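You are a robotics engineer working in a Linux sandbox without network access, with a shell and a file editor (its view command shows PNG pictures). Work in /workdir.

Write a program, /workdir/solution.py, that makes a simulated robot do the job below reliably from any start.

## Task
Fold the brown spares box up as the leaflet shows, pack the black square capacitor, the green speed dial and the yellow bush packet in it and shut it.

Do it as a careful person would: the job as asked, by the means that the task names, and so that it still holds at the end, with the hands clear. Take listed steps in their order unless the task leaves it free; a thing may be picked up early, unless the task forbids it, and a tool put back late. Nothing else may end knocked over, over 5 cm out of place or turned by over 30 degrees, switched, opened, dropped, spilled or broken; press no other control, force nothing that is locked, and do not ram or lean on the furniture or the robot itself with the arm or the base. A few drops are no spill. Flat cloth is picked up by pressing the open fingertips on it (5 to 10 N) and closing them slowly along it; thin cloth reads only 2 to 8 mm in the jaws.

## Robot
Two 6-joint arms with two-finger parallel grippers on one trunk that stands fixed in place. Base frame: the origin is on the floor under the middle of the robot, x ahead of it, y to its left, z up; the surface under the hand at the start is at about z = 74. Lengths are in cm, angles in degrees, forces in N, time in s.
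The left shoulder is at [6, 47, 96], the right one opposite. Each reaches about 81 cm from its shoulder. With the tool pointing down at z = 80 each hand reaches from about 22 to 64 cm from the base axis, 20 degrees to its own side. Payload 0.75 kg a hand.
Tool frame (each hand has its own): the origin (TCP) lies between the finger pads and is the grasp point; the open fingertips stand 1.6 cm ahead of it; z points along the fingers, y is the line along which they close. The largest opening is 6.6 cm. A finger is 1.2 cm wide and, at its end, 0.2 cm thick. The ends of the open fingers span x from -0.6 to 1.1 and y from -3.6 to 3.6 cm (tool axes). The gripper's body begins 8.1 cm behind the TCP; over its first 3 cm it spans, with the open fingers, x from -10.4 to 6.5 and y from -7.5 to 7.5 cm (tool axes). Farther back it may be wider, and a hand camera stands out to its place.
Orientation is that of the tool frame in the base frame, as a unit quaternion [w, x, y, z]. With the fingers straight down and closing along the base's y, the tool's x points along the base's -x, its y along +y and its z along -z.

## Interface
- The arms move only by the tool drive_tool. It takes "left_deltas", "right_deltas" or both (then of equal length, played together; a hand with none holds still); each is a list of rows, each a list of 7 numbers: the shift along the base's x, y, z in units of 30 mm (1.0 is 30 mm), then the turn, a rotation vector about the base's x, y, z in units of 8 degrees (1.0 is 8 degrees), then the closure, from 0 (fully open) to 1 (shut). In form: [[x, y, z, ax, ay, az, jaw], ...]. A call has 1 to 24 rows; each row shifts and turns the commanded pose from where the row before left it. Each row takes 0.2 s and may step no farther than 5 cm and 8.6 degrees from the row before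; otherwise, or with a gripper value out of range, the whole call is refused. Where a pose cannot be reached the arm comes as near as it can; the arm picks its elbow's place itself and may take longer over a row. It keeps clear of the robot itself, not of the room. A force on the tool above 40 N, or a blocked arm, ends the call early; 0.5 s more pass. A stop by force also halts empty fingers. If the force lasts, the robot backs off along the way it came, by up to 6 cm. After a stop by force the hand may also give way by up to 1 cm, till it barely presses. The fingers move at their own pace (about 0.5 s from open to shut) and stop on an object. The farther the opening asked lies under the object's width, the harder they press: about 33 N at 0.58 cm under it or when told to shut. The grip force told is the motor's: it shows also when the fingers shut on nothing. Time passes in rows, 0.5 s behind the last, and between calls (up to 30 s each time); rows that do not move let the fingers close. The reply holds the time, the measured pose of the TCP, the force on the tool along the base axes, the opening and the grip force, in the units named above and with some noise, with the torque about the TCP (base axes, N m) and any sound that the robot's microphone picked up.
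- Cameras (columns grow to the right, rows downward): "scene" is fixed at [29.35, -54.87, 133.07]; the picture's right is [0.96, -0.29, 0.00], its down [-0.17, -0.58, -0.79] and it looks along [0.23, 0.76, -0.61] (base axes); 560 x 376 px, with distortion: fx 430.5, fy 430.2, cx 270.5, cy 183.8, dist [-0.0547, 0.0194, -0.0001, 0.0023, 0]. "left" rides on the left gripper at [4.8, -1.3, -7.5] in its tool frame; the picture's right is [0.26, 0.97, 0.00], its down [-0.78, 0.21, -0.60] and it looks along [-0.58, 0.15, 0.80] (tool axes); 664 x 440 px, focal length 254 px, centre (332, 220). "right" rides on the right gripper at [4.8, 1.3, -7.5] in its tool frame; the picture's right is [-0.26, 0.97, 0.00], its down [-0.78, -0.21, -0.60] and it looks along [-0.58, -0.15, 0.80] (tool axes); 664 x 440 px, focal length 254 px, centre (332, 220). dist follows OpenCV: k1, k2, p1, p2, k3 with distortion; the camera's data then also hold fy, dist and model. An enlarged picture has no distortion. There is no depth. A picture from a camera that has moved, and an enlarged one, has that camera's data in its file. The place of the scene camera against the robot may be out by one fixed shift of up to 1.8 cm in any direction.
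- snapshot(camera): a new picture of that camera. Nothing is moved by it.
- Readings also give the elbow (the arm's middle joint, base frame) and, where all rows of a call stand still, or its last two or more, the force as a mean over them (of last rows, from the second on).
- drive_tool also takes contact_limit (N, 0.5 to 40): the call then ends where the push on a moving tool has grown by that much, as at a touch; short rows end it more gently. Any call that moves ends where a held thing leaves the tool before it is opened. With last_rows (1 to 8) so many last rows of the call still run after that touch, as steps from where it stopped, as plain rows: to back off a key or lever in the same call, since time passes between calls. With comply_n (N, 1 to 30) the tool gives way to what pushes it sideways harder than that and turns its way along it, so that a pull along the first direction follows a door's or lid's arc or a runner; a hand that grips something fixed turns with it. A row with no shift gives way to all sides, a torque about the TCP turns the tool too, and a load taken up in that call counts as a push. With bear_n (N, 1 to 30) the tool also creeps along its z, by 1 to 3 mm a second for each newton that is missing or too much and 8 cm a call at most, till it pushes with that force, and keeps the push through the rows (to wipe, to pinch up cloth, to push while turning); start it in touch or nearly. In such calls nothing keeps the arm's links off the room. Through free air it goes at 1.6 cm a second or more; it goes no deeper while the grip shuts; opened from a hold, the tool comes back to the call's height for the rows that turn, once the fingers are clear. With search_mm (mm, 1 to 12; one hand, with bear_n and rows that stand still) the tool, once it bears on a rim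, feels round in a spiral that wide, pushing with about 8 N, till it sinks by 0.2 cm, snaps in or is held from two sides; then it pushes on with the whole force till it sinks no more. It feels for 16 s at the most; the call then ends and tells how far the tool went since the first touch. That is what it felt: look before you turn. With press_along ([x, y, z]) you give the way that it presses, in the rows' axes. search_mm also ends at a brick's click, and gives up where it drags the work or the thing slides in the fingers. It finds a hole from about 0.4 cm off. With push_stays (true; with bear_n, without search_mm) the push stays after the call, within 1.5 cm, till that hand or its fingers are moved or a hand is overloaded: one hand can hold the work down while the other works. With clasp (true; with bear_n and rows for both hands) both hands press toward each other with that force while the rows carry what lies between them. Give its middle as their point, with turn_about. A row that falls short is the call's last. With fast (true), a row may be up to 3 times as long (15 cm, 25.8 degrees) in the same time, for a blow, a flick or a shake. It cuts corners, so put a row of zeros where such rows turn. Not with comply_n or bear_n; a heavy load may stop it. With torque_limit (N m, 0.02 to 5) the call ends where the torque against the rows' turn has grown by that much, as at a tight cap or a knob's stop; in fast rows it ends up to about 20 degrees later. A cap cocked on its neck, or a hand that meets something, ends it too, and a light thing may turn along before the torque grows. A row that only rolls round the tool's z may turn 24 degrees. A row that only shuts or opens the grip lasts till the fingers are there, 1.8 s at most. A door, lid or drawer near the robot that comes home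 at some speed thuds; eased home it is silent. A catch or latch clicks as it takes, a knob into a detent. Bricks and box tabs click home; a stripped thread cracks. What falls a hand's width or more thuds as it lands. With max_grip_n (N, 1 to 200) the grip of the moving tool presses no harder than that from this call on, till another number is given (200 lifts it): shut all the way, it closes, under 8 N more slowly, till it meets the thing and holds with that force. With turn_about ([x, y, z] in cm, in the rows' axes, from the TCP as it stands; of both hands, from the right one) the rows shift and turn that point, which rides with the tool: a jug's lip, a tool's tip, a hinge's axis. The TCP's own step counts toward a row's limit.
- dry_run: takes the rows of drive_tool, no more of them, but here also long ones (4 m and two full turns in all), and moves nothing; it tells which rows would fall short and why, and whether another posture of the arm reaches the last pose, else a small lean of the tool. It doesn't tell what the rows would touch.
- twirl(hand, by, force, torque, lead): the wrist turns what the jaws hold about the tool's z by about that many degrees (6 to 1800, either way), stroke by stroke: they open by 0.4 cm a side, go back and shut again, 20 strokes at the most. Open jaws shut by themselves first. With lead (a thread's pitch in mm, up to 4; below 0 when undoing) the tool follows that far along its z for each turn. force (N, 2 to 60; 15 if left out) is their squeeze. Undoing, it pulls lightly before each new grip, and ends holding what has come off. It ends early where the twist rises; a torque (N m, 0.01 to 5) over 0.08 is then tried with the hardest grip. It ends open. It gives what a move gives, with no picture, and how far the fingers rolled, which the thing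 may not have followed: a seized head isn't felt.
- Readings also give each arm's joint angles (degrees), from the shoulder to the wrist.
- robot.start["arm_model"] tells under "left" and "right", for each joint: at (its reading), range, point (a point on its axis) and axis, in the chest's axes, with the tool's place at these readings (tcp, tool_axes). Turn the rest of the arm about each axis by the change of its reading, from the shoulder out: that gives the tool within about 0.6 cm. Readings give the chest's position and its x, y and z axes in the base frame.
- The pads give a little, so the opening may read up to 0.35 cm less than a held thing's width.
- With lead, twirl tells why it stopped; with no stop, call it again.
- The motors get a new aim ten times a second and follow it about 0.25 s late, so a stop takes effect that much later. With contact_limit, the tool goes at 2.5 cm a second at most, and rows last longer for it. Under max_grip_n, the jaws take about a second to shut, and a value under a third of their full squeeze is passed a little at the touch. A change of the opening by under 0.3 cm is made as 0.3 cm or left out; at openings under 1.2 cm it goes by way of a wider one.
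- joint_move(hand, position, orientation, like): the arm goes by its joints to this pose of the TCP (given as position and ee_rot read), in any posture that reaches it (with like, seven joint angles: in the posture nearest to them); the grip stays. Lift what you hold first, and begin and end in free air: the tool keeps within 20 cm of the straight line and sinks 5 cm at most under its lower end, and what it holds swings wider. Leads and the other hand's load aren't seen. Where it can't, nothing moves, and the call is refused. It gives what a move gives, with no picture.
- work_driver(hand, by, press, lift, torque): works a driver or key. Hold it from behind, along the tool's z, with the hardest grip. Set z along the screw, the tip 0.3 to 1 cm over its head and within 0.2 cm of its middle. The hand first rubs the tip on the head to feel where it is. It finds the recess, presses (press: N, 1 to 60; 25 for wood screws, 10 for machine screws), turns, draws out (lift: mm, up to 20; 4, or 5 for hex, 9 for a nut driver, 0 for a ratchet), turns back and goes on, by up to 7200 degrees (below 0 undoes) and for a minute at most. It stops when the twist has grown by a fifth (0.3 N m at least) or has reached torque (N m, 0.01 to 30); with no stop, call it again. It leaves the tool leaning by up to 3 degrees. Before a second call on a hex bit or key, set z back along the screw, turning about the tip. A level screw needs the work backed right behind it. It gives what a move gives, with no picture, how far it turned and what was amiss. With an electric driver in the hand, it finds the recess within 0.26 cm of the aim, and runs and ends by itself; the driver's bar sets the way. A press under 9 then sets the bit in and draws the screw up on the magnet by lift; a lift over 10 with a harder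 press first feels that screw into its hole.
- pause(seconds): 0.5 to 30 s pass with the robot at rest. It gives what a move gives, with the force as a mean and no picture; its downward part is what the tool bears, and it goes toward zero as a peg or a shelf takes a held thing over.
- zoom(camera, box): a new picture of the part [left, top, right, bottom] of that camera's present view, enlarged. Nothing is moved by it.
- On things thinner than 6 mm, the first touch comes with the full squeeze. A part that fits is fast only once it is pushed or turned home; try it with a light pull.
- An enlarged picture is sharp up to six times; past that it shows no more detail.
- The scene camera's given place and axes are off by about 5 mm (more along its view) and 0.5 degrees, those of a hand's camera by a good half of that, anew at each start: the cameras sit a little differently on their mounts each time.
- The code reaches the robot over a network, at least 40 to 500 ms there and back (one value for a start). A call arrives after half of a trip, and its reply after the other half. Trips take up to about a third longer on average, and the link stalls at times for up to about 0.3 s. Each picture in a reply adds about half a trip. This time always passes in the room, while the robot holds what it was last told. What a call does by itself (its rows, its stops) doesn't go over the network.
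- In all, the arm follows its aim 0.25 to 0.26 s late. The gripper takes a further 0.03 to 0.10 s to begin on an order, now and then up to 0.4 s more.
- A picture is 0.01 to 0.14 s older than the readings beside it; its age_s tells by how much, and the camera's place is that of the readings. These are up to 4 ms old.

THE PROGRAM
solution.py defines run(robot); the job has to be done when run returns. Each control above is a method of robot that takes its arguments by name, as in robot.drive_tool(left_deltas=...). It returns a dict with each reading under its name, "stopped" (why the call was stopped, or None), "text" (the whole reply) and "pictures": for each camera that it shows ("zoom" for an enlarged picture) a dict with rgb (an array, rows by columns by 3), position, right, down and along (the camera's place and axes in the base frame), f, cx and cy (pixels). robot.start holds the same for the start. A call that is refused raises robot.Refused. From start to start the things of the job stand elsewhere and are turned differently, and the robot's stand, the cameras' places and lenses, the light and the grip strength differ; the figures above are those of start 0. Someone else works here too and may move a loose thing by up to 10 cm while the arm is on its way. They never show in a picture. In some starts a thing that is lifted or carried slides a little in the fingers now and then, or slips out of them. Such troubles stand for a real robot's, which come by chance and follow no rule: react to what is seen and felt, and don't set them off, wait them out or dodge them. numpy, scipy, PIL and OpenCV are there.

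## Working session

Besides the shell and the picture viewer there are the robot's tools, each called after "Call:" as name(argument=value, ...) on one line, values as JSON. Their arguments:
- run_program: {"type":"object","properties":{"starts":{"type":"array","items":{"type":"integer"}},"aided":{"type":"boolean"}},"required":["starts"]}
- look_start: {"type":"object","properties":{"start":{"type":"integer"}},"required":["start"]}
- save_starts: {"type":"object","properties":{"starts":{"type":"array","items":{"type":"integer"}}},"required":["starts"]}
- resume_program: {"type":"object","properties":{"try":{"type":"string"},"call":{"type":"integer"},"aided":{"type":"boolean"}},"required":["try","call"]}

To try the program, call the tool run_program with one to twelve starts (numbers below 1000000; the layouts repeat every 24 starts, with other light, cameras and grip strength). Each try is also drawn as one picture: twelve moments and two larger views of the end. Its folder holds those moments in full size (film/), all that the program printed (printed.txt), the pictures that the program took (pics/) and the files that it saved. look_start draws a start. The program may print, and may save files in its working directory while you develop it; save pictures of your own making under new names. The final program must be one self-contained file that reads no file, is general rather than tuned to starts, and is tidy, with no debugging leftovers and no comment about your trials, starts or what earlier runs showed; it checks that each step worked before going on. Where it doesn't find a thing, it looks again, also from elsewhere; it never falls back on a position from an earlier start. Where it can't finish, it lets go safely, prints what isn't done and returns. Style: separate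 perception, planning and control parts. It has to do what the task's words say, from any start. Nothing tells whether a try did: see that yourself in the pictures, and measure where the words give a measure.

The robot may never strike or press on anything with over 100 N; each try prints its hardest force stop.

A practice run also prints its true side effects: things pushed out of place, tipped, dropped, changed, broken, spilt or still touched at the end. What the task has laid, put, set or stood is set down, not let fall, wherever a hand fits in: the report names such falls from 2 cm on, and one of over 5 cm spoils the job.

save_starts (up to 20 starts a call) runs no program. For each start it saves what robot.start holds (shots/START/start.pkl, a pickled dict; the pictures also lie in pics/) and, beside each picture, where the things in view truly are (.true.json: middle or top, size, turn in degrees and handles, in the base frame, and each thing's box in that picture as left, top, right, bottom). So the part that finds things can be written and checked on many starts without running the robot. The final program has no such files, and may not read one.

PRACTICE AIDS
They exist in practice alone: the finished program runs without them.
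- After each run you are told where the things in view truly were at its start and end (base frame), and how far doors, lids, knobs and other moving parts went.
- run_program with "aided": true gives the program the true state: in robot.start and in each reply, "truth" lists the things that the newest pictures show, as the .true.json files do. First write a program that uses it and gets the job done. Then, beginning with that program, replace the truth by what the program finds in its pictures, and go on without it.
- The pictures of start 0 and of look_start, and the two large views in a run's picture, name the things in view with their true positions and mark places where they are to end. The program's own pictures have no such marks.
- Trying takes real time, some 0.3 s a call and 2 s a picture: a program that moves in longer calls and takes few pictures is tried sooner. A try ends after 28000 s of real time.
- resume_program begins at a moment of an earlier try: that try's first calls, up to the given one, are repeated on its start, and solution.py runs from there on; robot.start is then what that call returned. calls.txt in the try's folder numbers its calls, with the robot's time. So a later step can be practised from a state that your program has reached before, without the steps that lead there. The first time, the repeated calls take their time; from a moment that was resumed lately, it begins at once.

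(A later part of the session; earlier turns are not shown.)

```bash
cd /workdir/dev; cat job.py
```

```text
from collections import Counter
from collections.abc import Callable
from contextlib import suppress
from itertools import takewhile
from see import *
from ctl import *

# ---------------------------------------------------------------- the job

EMPTY = 0.3     # the jaws read less than this when they hold nothing
# Where the box has to lie for the arms to get at its parts.
FAR_WORK, NEAR_WORK, WALL_WORK, PACKING, LID_WORK = (34.5, 9.5), (41.6, 2), (40.3, 2), (35, -3), (40, -4.5)
EARS = {'far front ear': 140, 'near front ear': 132, 'far back ear': 133, 'near back ear': 131}     # how far each is swept
# How the creases may lie after an attempt at the front wall, and at the lid.
WALL_STATES = ({'front': (86, 92), 'top': (76, 84), 'inner': (96, 104)},
               {'front': (30, 70), 'top': (0, 20), 'inner': (10, 60)}, {'front': (35, 92), 'top': (15, 66), 'inner': (50, 125)})
LID_STATES = ({'back': (86, 92), 'lid': (68, 98), 'flap': (84, 110)}, {'back': (10, 40), 'lid': (0, 2), 'flap': (50, 80)},
              {'back': (36, 54), 'lid': (0, 30), 'flap': (50, 80)}, {'back': (44, 60), 'lid': (28, 64), 'flap': (20, 80)})


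class Skills:
    """The things that the hands can do to the box. Each ends with the fingertips up in the air."""

    def __init__(self, robot):
        self.hands = Hands(robot)
        self.arms = self.hands.arms
        self.eyes = Eyes(robot, self.arms)
        self.box = Box(38, 10, 0)
        self.locked, self.pressed_home, self.creased = False, False, Counter()
        self.views, self.items = [], {}

    def travel(self, *stances):
        now = {side: arm.aim for side, arm in self.arms.items()}
        for stance in stances:
            arm = self.arms[stance.side]
            arm.finger, arm.width = stance.finger, stance.ready.width
        widths = {side: arm.width for side, arm in self.arms.items()}
        for leg in plan_route(now, {stance.side: stance.start for stance in stances}, widths, self.box.rims()):
            self.hands.swing({self.arms[side]: q for side, q in leg.items()})

    def views_from(self, stances):
        self.travel(*stances)
        return [self.eyes.take(stance.side) for stance in stances]

    def look(self, guesses=({},)):
        """Stands back and sees how the box is now."""
        fits = []
        for focus, distance in (((-2, 4), 40), ((0, 0), 43), ((0, 12), 43)):
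            with suppress(Trouble):
                fits.append(self.eyes.track(self.views_from(plan_look(self.box, focus, distance)), self.box, guesses))
                if fits[-1].quality > 0.75:
                    break
        fit = max(fits, key=lambda fit: fit.quality, default=None)
        if fit is None or fit.quality < 0.5:
            raise Trouble('the box is not to be seen')
        self.box, self.views = fit.box, fit.views

    def glance(self, stances, unsure=(), views=None):
        """Makes sure, from where the hands are, that the box lies as the stances expect."""
        fit = self.eyes.confirm(views or [self.eyes.take(stance.side) for stance in stances], self.box, dict(unsure))
        if fit.shown > 30 and fit.quality < 0.42:
            raise Trouble('the box has moved')
        for stance in stances:
            stance.follow_box(self.box, fit.box)
        self.box = fit.box

    def arrange(self, spot, planner, *details):
        """The plan for a piece of work. The box is first moved to the spot if it lies badly for it."""
        for _ in range(6):
            if np.linalg.norm(self.box.origin[:2] - spot) < 4 and abs(self.box.yaw) < 9:
                with suppress(Trouble):
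                    return planner(self.box, *details)
            (self.carry if self.locked else self.drag)(spot)
            self.look()
        raise Trouble('the box does not come to lie where the arms get at it')

    def descend(self, points):
        """Takes the tip of each stance over its point, and down to it."""
        arms = {stance: self.arms[stance.side] for stance in points}
        self.hands.play({arms[stance]: arms[stance].rows_along([Step(vec(*point[:2], max(arms[stance].tip[2], point[2])), stance.steps[0].axes),
                                                               Step(point + UP)], 3) for stance, point in points.items()})
        self.hands.settle({arms[stance]: point for stance, point in points.items()})
        return list(arms.values())

    def alight(self, points):
        arms = self.descend({stance: point + UP * 0.8 for stance, point in points.items()})
        self.hands.land(arms)
        return arms

    def rise(self, *arms):
        self.hands.back_off({arm: UP * max(3, CLEAR_Z - arm.tip[2]) for arm in arms})

    def begin(self, worker, holder, newtons, brace=ZERO):
        """Brings both hands over the box, and has the holder press it on the table."""
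        self.travel(worker, holder)
        self.glance((worker, holder))
        held, = self.alight({holder: holder.steps[0].point})
        self.hands.press(held, newtons, brace)
        self.glance((worker,))
        return self.arms[worker.side], held

    def drag(self, spot):
        """Slides the blank toward the spot with both hands."""
        hands, newtons = self.hands, 14
        goal = Box(*spot, self.box.yaw - np.clip(self.box.yaw, -28, 28), self.box.angles)
        stances = plan_drag(self.box, goal)
        self.travel(*stances)
        self.glance(stances)
        arms = self.alight({stance: stance.steps[0].point for stance in stances})
        ends = {arm: goal.at(*self.box.local(arm.tip)) for arm in arms}
        hands.load(arms, newtons)
        downs = {arm: arm.push for arm in arms}
        try:
            for _ in range(4):
                lags = {arm: (end - arm.tip) * vec(1, 1, 0) for arm, end in ends.items()}
                most = max(map(np.linalg.norm, lags.values()))
                if most < 0.6:
                    break
                hands.bear({arm: [Step(arm.target + lag * 0.1, push=downs[arm] + lag / most * newtons / 2, rows=4),
                                  Step(arm.target + lag, rows=int(most / 0.4) + 2)] for arm, lag in lags.items()}, newtons)
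            hands.bear({arm: [Step(push=downs[arm], rows=3)] for arm in arms}, newtons)
        finally:
            self.box = goal.shifted(np.mean([arm.tip - end for arm, end in ends.items()], 0))
        self.rise(*arms)

    def pry(self, fold, stance, newtons):
        """Presses a pad against the panel's cut edge and lifts it by friction."""
        hands, inward = self.hands, self.box.axes @ fold.inward
        arm, = self.alight({stance: self.box.at(*fold.pry_at) - inward * (fold.width + 1.2)})
        start, along = arm.tip, np.cross(UP, inward)
        onward = lambda shift: arm.target + shift - along * 0.6 * ((arm.tip - start) @ along)
        past_edge = lambda: (arm.tip - start) @ inward > 2.3
        for count in range(6):
            before = arm.tip
            hands.bear({arm: [Step(onward(inward * 0.7), rows=3)]}, 2)
            if count and (arm.tip - before) @ inward < 0.25 or past_edge():
                break
        for _ in range(3):
            missing = newtons + 2 + arm.force @ inward
            if missing < 2 or past_edge():
                break
            hands.bear({arm: [Step(push=arm.push + inward * missing * 0.8, rows=4)]}, 2)
        floor, angle = arm.tip[2], 0
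        for _ in range(0 if past_edge() else 12):
            to_crease, before = inward * cosd(angle) - UP * sind(angle), arm.tip
            hands.bear({arm: [Step(onward((inward * sind(angle + 5) + UP * cosd(angle + 5)) * 0.7), rows=4)]}, newtons, to_crease)
            angle = np.degrees(np.arcsin(np.clip((arm.tip[2] - floor) / fold.width, 0, 1)))
            if angle > 50 or (arm.tip - before) @ to_crease > 1.2:
                break
        hands.back_off({arm: -inward * 4 + UP})
        hands.move(arm, Step(vec(*arm.tip[:2], CLEAR_Z + 1)))

    def crease(self, fold, stance, limit, dwell):
        """Folds a lifted panel over to the limit, so far that it springs back to about upright."""
        hands, box = self.hands, self.box
        inward, angle = box.axes @ fold.inward, np.clip(box.angles[fold.name], 25, 75)
        point = lambda a: fold.point(box, fold.crease_at, a)
        step = lambda a: Step(point(a), push=(inward * sind(a) + UP * cosd(a)) * np.interp(a, (angle, 170), (1, 8)))
        arm, = self.descend({stance: point(angle) - inward * 1.5})
        hands.move(arm, *map(step, np.arange(angle + 5, limit, 7)), step(limit), pace=0.7)
        hands.wait(dwell)
        self.creased[fold.name] += 1
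        hands.move(arm, *map(step, np.arange(limit - 10, 85, -10)), Step(point(80) - inward * 1.5, push=ZERO), pace=1)
        self.rise(arm)

    def fold(self, name, spot, limit=None, dwell=0):
        """Lifts a panel off the table and, with a limit, creases it."""
        fold = FOLDS[name]
        worker, holder = self.arrange(spot, plan_fold, fold, limit or 60)
        _, held = self.begin(worker, holder, 23, -6 * self.box.axes @ fold.inward)
        lifted = 17 if limit else 10
        for _ in range(3):
            if self.box.angles[name] < lifted:
                self.pry(fold, worker, 12)
                target = fold.point(self.box, fold.pry_at, 0) + self.box.axes @ fold.inward * 4
                peeks = [plan_peek(self.box, target, holder, headings) for headings in ((100, 90, 110, 80, 70), (45, 60, 30))]
                self.glance((worker,), {name: (0, 80)}, [self.views_from([peek])[0] for peek in peeks])
                if limit or self.box.angles[name] < lifted:
                    self.travel(worker)
        if limit and self.box.angles[name] >= lifted:
            self.crease(fold, worker, limit, dwell)
            self.box = self.box.folded({name: 0.58 * limit})
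        self.rise(held)

    def fold_ear(self, name, reach):
        """Sweeps an ear of a standing side wall into the box."""
        worker, holder = self.arrange(WALL_WORK, plan_ear, name)
        arm, held = self.begin(worker, holder, 14)
        point = lambda *where: ear_point(self.box, name, *where)
        first = min(self.box.angles[name], 60)
        self.descend({worker: point(first - 40, 5.5)})
        angles = np.linspace(max(first, 0), reach, int(reach - max(first, 0)) // 17 + 1)
        self.hands.follow({arm: [Step(point(a), width=np.interp(a, (0, 50), (OPEN, 3.5))) for a in angles]}, 0.6)
        self.hands.wait(8)
        self.creased[name] += 1
        self.hands.move(arm, *[Step(point(a)) for a in np.arange(reach - 15, 29, -15)], Step(point(20, 5)), pace=1)
        self.box = self.box.folded({name: 85})
        self.rise(arm)
        self.rise(held)

    def nudge(self, name, angle):
        worker, holder = self.arrange(WALL_WORK, plan_nudge, name, angle)
        arm, held = self.begin(worker, holder, 14)
        start, end = (step.point for step in worker.steps)
        self.descend({worker: start})
        self.hands.follow({arm: [Step(point) for point in np.linspace(start, end, 4)[1:]]}, 0.5)
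        self.hands.move(arm, Step(start), pace=0.6)
        self.rise(arm)
        self.rise(held)

    def pull(self):
        """Raises the front wall by the inner wall."""
        hands = self.hands
        worker, holder = self.arrange(WALL_WORK, plan_pull)
        arm, held = self.begin(worker, holder, 22)
        steps, box = worker.steps, self.box
        self.descend({worker: steps[0].point})
        upright = [Step(FOLDS['inner'].point(box, (0, -14.1), a)) for a in np.arange(box.angles['inner'] + 10, 65, 15)]
        hands.follow({arm: upright + [Step(steps[1].point)]}, 0.6)
        hands.move(arm, Step(width=0.0, rows=10), Step(rows=3))
        hands.follow({arm: steps[2:]}, 0.5)
        hands.wait(10)
        hands.move(arm, Step(width=2.0, rows=4), Step(arm.target - box.axes @ Y * 3, width=OPEN), pace=0.6)
        self.box = box.folded({'front': 50, 'top': 2, 'inner': 20})
        self.rise(arm)
        self.rise(held)

    def roll(self):
        """Rolls the inner wall over the ears, clamps it, and presses on the rim till the tabs click."""
        hands = self.hands
        worker, holder, presser = self.arrange(WALL_WORK, plan_roll)
        planned, clicks = self.box, hands.clicks
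        clicked = lambda: hands.clicks >= clicks + 2
        arm, held = self.begin(worker, holder, 15)
        self.descend({worker: worker.steps[0].point})
        try:
            hands.follow({arm: worker.steps[1:]}, 0.5)
            arm.finger = -arm.finger
            hands.move(arm, Step(width=0.0, rows=8), Step(rows=4))
            self.rise(held)
            drawn = self.box.axes @ Y * (self.box.local(arm.tip)[1] + CLAMP_Y)
            self.box = self.box.shifted(drawn).folded({'front': 90, 'top': 70, 'inner': 110})
            presser.follow_box(planned, self.box)
            self.travel(presser)
            hands.settle({held: presser.steps[0].point + UP * 1.2})
            hands.land([held])
            hands.move(arm, Step(width=0.0, rows=2), max_grip_n=5)
            for newtons in takewhile(lambda _: not clicked(), (20, 23, 26, 28)):
                hands.press(held, newtons)
                for _ in takewhile(lambda _: not clicked(), range(2)):
                    hands.move(arm, Step(width=2.5, rows=4), Step(rows=3), max_grip_n=200)
                    hands.move(arm, Step(width=0.0, rows=4), Step(rows=4))
        finally:
            self.locked = clicked()
        hands.move(arm, Step(width=3.0, rows=5), max_grip_n=200)
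        self.rise(arm)
        hands.back_off({held: UP * 4})
        hands.move(held, Step(presser.ready.point))
        if self.locked:
            self.box = self.box.folded({'front': 90, 'top': 81, 'inner': 99, 'near front ear': 90, 'far front ear': 90})

    def carry(self, spot):
        """Takes the tray by its front wall and slides it to the spot."""
        hands, goal = self.hands, Box(*spot, 0, self.box.angles)
        stance = plan_carry(self.box, goal)
        self.travel(stance, resting('left'))
        self.glance((stance,))
        arm, = self.descend({stance: stance.steps[0].point})
        hands.move(arm, Step(width=0.0, rows=8), Step(rows=3))
        end = goal.at(*self.box.local(arm.tip))
        hands.move(arm, Step(end, goal.axes @ self.box.axes.T @ arm.axes), pace=0.8)
        hands.move(arm, Step(arm.target + (end - arm.tip) * vec(1, 1, 0)), Step(width=3.0, rows=5))
        self.box = goal
        self.rise(arm)

    def seek(self, item):
        """Finds the item in the last views of the box, or else from one place after another."""
        views, self.items = self.views, {}
        for spot in ((58, 10), (56, -4), (58, 26), (44, 22), (40, -6), (32, 20), None):
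            seen = [find_item(views, each, self.box, vec(50, 10), 34) for each in ITEMS]
            self.items |= {each.name: each for each in seen if each}
            if item.name in self.items:
                return self.items[item.name]
            with suppress(Trouble):
                views = self.views_from(plan_item_look(self.box, vec(*spot, TABLE_Z))) if spot else []
        return None

    def reach_for(self, item):
        """Brings the open fingers round the item. Returns the stances for its old place and for its place in the box."""
        hands, others = self.hands, [other for other in self.items.values() if other.name != item.name]
        for _ in range(3):
            take, put = plan_pack(self.box, item, others)
            self.travel(take, resting(OTHER[take.side]))
            expected, item = item, find_item([self.eyes.take(take.side)], item, self.box, item.place, 12)
            if item is None:
                raise Trouble('it is not where it was')
            if np.linalg.norm(item.place - expected.place) < 1.5 and abs(wrap(2 * (item.yaw - expected.yaw))) < 30:
                break
        arm, step = self.arms[take.side], take.steps[0]
        point = step.point + item.place - expected.place
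        hands.move(arm, Step(width=step.width))
        self.alight({take: point})
        point[2] = arm.tip[2] + (0.8 if item.foot else 0.3)
        hands.back_off({arm: UP * 1.5})
        hands.settle({arm: point}, 0.2)
        take.ready = replace(take.ready, width=0.0)
        return take, put

    def set_down(self, stance):
        """Lowers what the hand holds till it rests, and lets go."""
        arm = self.arms[stance.side]
        if arm.opening > EMPTY:
            self.alight({stance: stance.steps[0].point + UP * 0.8})
        width = min(OPEN, arm.opening + 1.5)
        self.hands.move(arm, Step(width=width, rows=3), Step(rows=3), max_grip_n=200)
        self.rise(arm)

    def pack(self, item):
        """Carries the item into the box. What cannot be taken there is put back."""
        take, put = self.reach_for(item)
        arm = self.arms[take.side]
        try:
            self.hands.move(arm, Step(width=0.0), Step(rows=8), max_grip_n=item.squeeze)
            self.hands.move(arm, Step(vec(*arm.target[:2], CLEAR_Z + 1)), pace=1.2)
            if arm.opening > EMPTY:
                self.travel(put)
                self.glance((put,))
            self.set_down(put)
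        except Trouble:
            if arm.width == 0 and arm.opening > EMPTY:
                self.rise(arm)
                self.travel(take)
                self.set_down(take)
            raise

    def lift_lid(self):
        """Draws the lid up by its flap, so that it stays far enough off the table for a finger to get under it."""
        hands = self.hands
        worker, holder = self.arrange(LID_WORK, plan_lift)
        arm, held = self.begin(worker, holder, 18)
        self.descend({worker: worker.steps[0].point})
        steps = [replace(step, width=0.0) for step in worker.steps]
        hands.move(arm, Step(width=0.0, rows=8), Step(rows=3))
        hands.follow({arm: steps[1:]}, 0.8)
        hands.wait(8)
        hands.move(arm, *steps[-2:2:-1], Step(width=4.0, rows=5), pace=0.8)
        hands.back_off({arm: -arm.axes[:, 2] * 5})
        self.box = self.box.folded({'back': 22})
        self.rise(held)

    def shut(self):
        """Swings the lid over, tucks its flap in behind the front wall, and presses it home."""
        hands = self.hands
        worker, holder = self.arrange(LID_WORK, plan_shut)
        arm, helper = self.begin(worker, holder, 18)
        self.descend({worker: worker.steps[0].point})
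        hands.follow({arm: worker.steps[1:-1]}, 0.9)
        hands.settle({arm: worker.steps[-2].point}, 0.3)
        hands.back_off({helper: UP * 1.2})
        hands.move(helper, Step(helper.tip - helper.axes[:, 2] * 5), Step(self.box.at(-10, -14, 12)))
        self.box = self.box.folded({'back': 90, 'lid': HALF_SHUT})
        peek = plan_peek(self.box, self.box.at(0, -2, 7), worker)
        self.travel(peek)
        self.glance((peek,), {'lid': (37, 76)})
        tucker, offset = plan_tuck(self.box), lid_angle(self.box, arm.tip) - self.box.angles['lid']
        lid = lambda: lid_angle(self.box, arm.tip) - offset
        closing = lambda angles: (straddling(self.box, angle + offset, worker.finger) for angle in angles)
        self.travel(tucker)
        hands.settle({helper: tucker.steps[0].point})
        hands.follow({helper: tucker.steps[1:-1]}, 0.5)
        angles = np.arange(lid() + 4, 100, 4)
        hands.follow({arm: closing(takewhile(lambda _: lid() < 77, angles)), helper: (Step(tucking(self.box, lid() + 4)) for _ in angles)}, 0.5)
        hands.move(helper, Step(helper.target - self.box.axes @ Y * 4 + UP * 3), pace=1)
        hands.follow({arm: closing((85, 88))}, 0.5)
        self.box = self.box.folded({'lid': 86, 'flap': 94})
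        self.press_lid()
        hands.back_off({arm: -arm.axes[:, 2] * 6})

    def press_lid(self):
        stance = plan_lid_press(self.box)
        self.travel(stance)
        arm, = self.descend({stance: stance.steps[0].point})
        self.hands.move(arm, stance.steps[1], pace=0.5)
        self.hands.land([arm], 5)
        self.hands.wait(12)
        self.pressed_home = arm.tip[2] < TABLE_Z + 6.5
        self.rise(arm)

    def recover(self):
        """Lets go of whatever the hands touch, and lifts them."""
        low = [arm for arm in self.arms.values() if arm.tip[2] < CLEAR_Z + 9]
        for arm in low:
            arm.width = min(OPEN, arm.opening + 1.5)
            with suppress(Trouble):
                self.hands.play({arm: [arm.row()] * 5}, max_grip_n=200)
        for arm in low:
            for count, shift in enumerate((UP * 1.5, -arm.axes[:, 2] * 4, UP * 3, UP * 3, UP * 3, UP * 3)):
                if count < 3 or arm.tip[2] < CLEAR_Z:
                    with suppress(Trouble):
                        self.hands.withdraw(arm, shift)


@dataclass
class Task:
    """A step of the job: how to tell that it is done, how to make an attempt, and how the creases may lie after one."""
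    what: str
    done: Callable
    attempt: Callable
    guesses: tuple = ({},)
    tries: int = 6


class Job(Skills):
    """The order of the work. Each step is tried, looked at, and tried again if it has not worked."""

    def ensure(self, task):
        for count in range(task.tries):
            if task.done():
                return
            try:
                task.attempt(count)
            except Trouble as trouble:
                print(f'While trying to {task.what}: {trouble}')
                self.recover()
            self.look(task.guesses)
        if not task.done():
            raise Trouble(f'could not {task.what}')

    def find_box(self):
        for guess in ((38, 10), (36, 24), (44, 0), (48, 14)):
            self.box = Box(*guess, 0)
            views = self.views_from(plan_look(self.box, (0, 6), 42))
            box = self.eyes.discover(views, self.box)
            if box is not None:
                self.box = box
                for pair in plan_calibration(box):
                    views += self.views_from(pair)
                box = self.eyes.calibrate(views, box)
            if box is not None:
                self.box = box
                return self.look()
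        raise Trouble('the flat box is not to be seen')

    def folding(self, name, least, attempt, unsure):
        return Task(f'fold the {name}', lambda: self.box.angles[name] >= least, attempt, (unsure,))

    def side_task(self, name, spot):
        ears = {ear: (-48, 12) for ear in EARS if PANELS[ear][0] == name}
        return self.folding(name, 74, lambda _: self.fold(name, spot, 152 + 5 * self.creased[name], 10), {name: (0, 110)} | ears)

    def ear_task(self, name):
        return self.folding(name, 80, lambda _: self.fold_ear(name, EARS[name] + 10 * min(self.creased[name], 2)), {name: (-20, 124)})

    def wing_task(self, name):
        return self.folding(name, 87, lambda _: self.fold(name, LID_WORK, 170, 1 + 4 * self.creased[name]), {name: (0, 115)})

    def item_task(self, item):
        def packed():
            found = self.seek(item)
            return found is not None and self.box.covers(found.place, 1)

        def attempt(count):
            if item.name not in self.items:
                self.carry(np.add(PACKING, (0, 12 * (count % 2))))
            elif np.linalg.norm(self.box.origin[:2] - PACKING) > 4 and not count:
                self.carry(PACKING)
            else:
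                self.pack(self.items[item.name])
        return Task(f'pack the {item.name}', packed, attempt, tries=8)

    def stand_sides(self, *wanted):
        """Nudges each side wall once for each of these angles that it falls short of."""
        for name, (count, least) in product(SIDES, enumerate(wanted)):
            if self.box.angles[name] < least:
                self.nudge(name, 97 + 6 * count)
                self.look()

    def raise_front(self, _):
        self.stand_sides(82, 82)
        self.pull()

    def lock_front(self, _):
        self.stand_sides(89, 85)
        self.roll()

    def is_shut(self):
        return self.pressed_home and self.box.angles['back'] > 80 and self.box.angles['back'] + self.box.angles['lid'] > 175

    def close_lid(self, _):
        if self.box.angles['back'] > 80 and self.box.angles['lid'] > 74:
            self.press_lid()
        else:
            self.shut()

    def tasks(self):
        return [self.side_task('far side', FAR_WORK),
                self.folding('inner', 10, lambda _: self.fold('inner', FAR_WORK), {'inner': (0, 60)}),
                self.side_task('near side', NEAR_WORK),
                *map(self.ear_task, EARS),
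                self.folding('front', 35, self.raise_front, {'front': (0, 80), 'inner': (0, 70)}),
                Task('lock the front wall', lambda: self.locked, self.lock_front, WALL_STATES),
                *map(self.item_task, ITEMS),
                *map(self.wing_task, ('far wing', 'near wing')),
                self.folding('flap', 55, lambda _: self.fold('flap', LID_WORK, 128 + 6 * self.creased['flap']), {'flap': (0, 110)}),
                self.folding('back', 13, lambda _: self.lift_lid(), {'back': (0, 50)}),
                Task('shut the lid', self.is_shut, self.close_lid, LID_STATES, 8)]


def run(robot):
    job = Job(robot)
    left = job.tasks()
    try:
        job.find_box()
        while left:
            job.ensure(left[0])
            left.pop(0)
        print('The box is folded, packed and shut.')
    except Trouble as trouble:
        job.recover()
        print(f'Stopped: {trouble}. Not done: {", ".join(task.what for task in left)}.')
```

```bash
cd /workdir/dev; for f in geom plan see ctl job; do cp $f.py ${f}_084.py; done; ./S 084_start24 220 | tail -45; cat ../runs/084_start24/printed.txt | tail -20
```

```text
> fold near side 152 10 > drag L 291s c184 q0.98/241 (41.7,3.3,2) ffe=-13(-5) 
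L 385s c235 q0.98/251 (42.2,3.3,3) ns=89 nfe=-20 nbe=-20 ffe=-13(-5) 
> fold_ear far front ear 140 L 443s c267 q0.98/244 (42.2,3.4,3) fs=76 ffe=84(+3) 
> fold_ear near front ear 132 L 497s c297 q0.98/258 (42.4,3.2,2) ns=80 nfe=89(-4) 
> fold_ear far back ear 133 L 553s c328 q0.97/255 (42.4,3.2,2) fbe=90(+4) 
> fold_ear near back ear 131 L 607s c358 q0.97/263 (42.7,2.7,3) nbe=89 
> nudge far side 97 L 645s c383 q0.98/242 (42.6,2.8,3) fs=88 
> nudge near side 97 L 685s c408 q0.98/256 (42.9,3.2,3) ns=90 
> pull L 745s c443 q0.97/225 (43.3,2.7,3) front=45(+6) inner=24(-24) MISS
> nudge far side 97 L 785s c469 q0.97/212 (43.2,3.1,5) front=44(+6) inner=24(-24) MISS
> nudge near side 97 L 825s c496 q0.95/235 (43.3,3.3,5) front=44(+6) inner=24(-24) ns=90(+4) MISS
> roll TXT 904.3 ['heard: click, click']
L 924s c554 q0.97/252 (43.6,2.6,3) front=90 top=80(-29) inner=99(+18) ffe=90 MISS
> carry L 952s c567 q0.95/240 (34.7,-3.3,0) top=78(-27) inner=101(+17) fs=89(+5) MISS
> pack black square capacitor   item black [57.8 20.3][ 0.4  0.2 -0.1]
L 1004s c599 q0.96/239 (34.6,-3.2,-1) top=78(-27) inner=101(+17) MISS
> pack green speed dial   item green [58.  26.9][ 0.2 -0.1 -5. ]
L 1049s c628 q0.97/239 (34.9,-3.2,0) top=78(-27) inner=101(+17) MISS
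> pack yellow bush packet   item yellow [58.9 10.9][ 0.1 -0.1 -1.4]
L 1096s c657 q0.96/230 (34.9,-3.2,0) top=78(-27) inner=101(+17) MISS
> fold far wing 170 1 > carry L 1123s c670 q0.96/226 (39.5,-4.6,1) top=77(-26) inner=102(+16) MISS
L 1236s c734 q0.98/239 (41.1,-3.5,6) top=77(-26) inner=102(+16) fw=97(+8) MISS
> fold near wing 170 1 L 1362s c806 q0.93/233 (39.4,-5.0,-11) top=77(-26) inner=102(+17) nbe=72(+16) nw=-0 fw=97(+8) MISS
> fold near wing 170 1 > carry L 1387s c819 q0.93/219 (39.8,-5.0,-1) top=75(-24) inner=104(+15) nbe=72(+16) fw=97(+8) MISS
L 1504s c887 q0.96/242 (40.1,-5.0,-1) top=75(-24) inner=104(+16) nbe=72(+16) nw=96 fw=97(+8) MISS
> fold flap 128 L 1617s c962 q0.95/256 (40.0,-4.6,-2) top=75(-24) inner=104(+15) flap=0 nbe=72(+16) fw=97(+7) MISS
> fold flap 128 L 1742s c1044 q0.96/249 (39.8,-4.2,-4) top=75(-24) inner=104(+14) flap=68 nbe=72(+16) fw=97(+8) MISS
> lift_lid L 1804s c1075 q0.92/216 (40.2,-3.9,-5) top=75(-24) inner=104(+14) back=-0(+24) lid=19(-19) nbe=83(+5) fw=97(+8) MISS
> shut PRINT 1857.5 While trying to shut the lid: the box has moved
L 1882s c1125 q0.80/127 (36.3,-10.9,-4)[ 0.3  4.  -0.4] top=75(-24) inner=104(+14) back=22(+37) lid=76(-28) flap=53(+27) nbe=98(-10) nw=96 fbe=98(-9) fw=97(+8) MISS
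> shut > carry PRINT 1887.3 While trying to shut the lid: the box has moved
L 1903s c1136 q0.84/159 (36.3,-10.9,-4) top=75(-24) inner=104(+14) back=22(+22) lid=76(-21) flap=53(+27) nbe=98(-10) fbe=98(-9) fw=97(+8) MISS
> shut > carry L 1930s c1149 q0.82/160 (39.8,-5.0,0) top=74(-23) inner=105(+13) back=21(+22) lid=75(-20) flap=53(+27) ns=89(-8) nbe=98(-10) fbe=98(-9) fw=97(+8) MISS
> press_lid L 2028s c1207 q0.78/116 (37.6,-11.5,4)[ 0.2  1.3 -0.4] top=74(-23) inner=105(+13) back=38(+18) lid=77(-16) flap=68(+12) ns=88(+4) nbe=106(-18) nw=97 fs=88(+5) fbe=163(-74) fw=98(+7) MISS
> shut > carry PRINT 2028.3 While trying to shut the lid: no arm can get at it there
L 2034s c1212 q0.81/163 (37.6,-11.5,4)[ 0.3  0.5 -0.2] top=74(-23) inner=105(+13) back=38(+14) lid=77(-14) flap=68(+13) ns=88(-7) nbe=106(-18) fs=88(+5) fbe=105(-16) fw=98(+7) MISS
> shut > carry PRINT 2033.8 While trying to shut the lid: no arm can get at it there
L 2039s c1217 q0.82/153 (37.6,-11.5,4) top=74(-23) inner=105(+13) back=38(+13) lid=77(-13) flap=68(+11) ns=88(-6) nbe=106(-18) fbe=105(-16) fw=98(+7) MISS
> shut > carry PRINT 2039.1 While trying to shut the lid: no arm can get at it there
L 2044s c1222 q0.84/137 (37.6,-11.5,4) top=74(-23) inner=105(+13) back=38(+11) lid=77(-12) flap=68(+12) ns=88(+7) nbe=106(-18) fbe=105(-16) fw=98(+7) MISS
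> shut > carry PRINT 2044.3 While trying to shut the lid: no arm can get at it there
L 2058s c1230 q0.80/161 (37.6,-11.5,4) top=74(-23) inner=105(+14) back=38(+11) lid=77(-12) flap=68(+11) nbe=106(-18) fbe=105(-16) fw=98(+7) MISS
> shut > carry PRINT 2057.7 While trying to shut the lid: no arm can get at it there
L 2069s c1238 q0.86/169 (37.6,-11.5,4)[ 0.2  0.6 -0.6] top=74(-23) inner=105(+13) back=38(+14) lid=77(-14) flap=68(+11) nbe=106(-18) fs=88(+8) fbe=105(-16) fw=98(+7) MISS
FAIL step 17 2069.3 could not shut the lid
```

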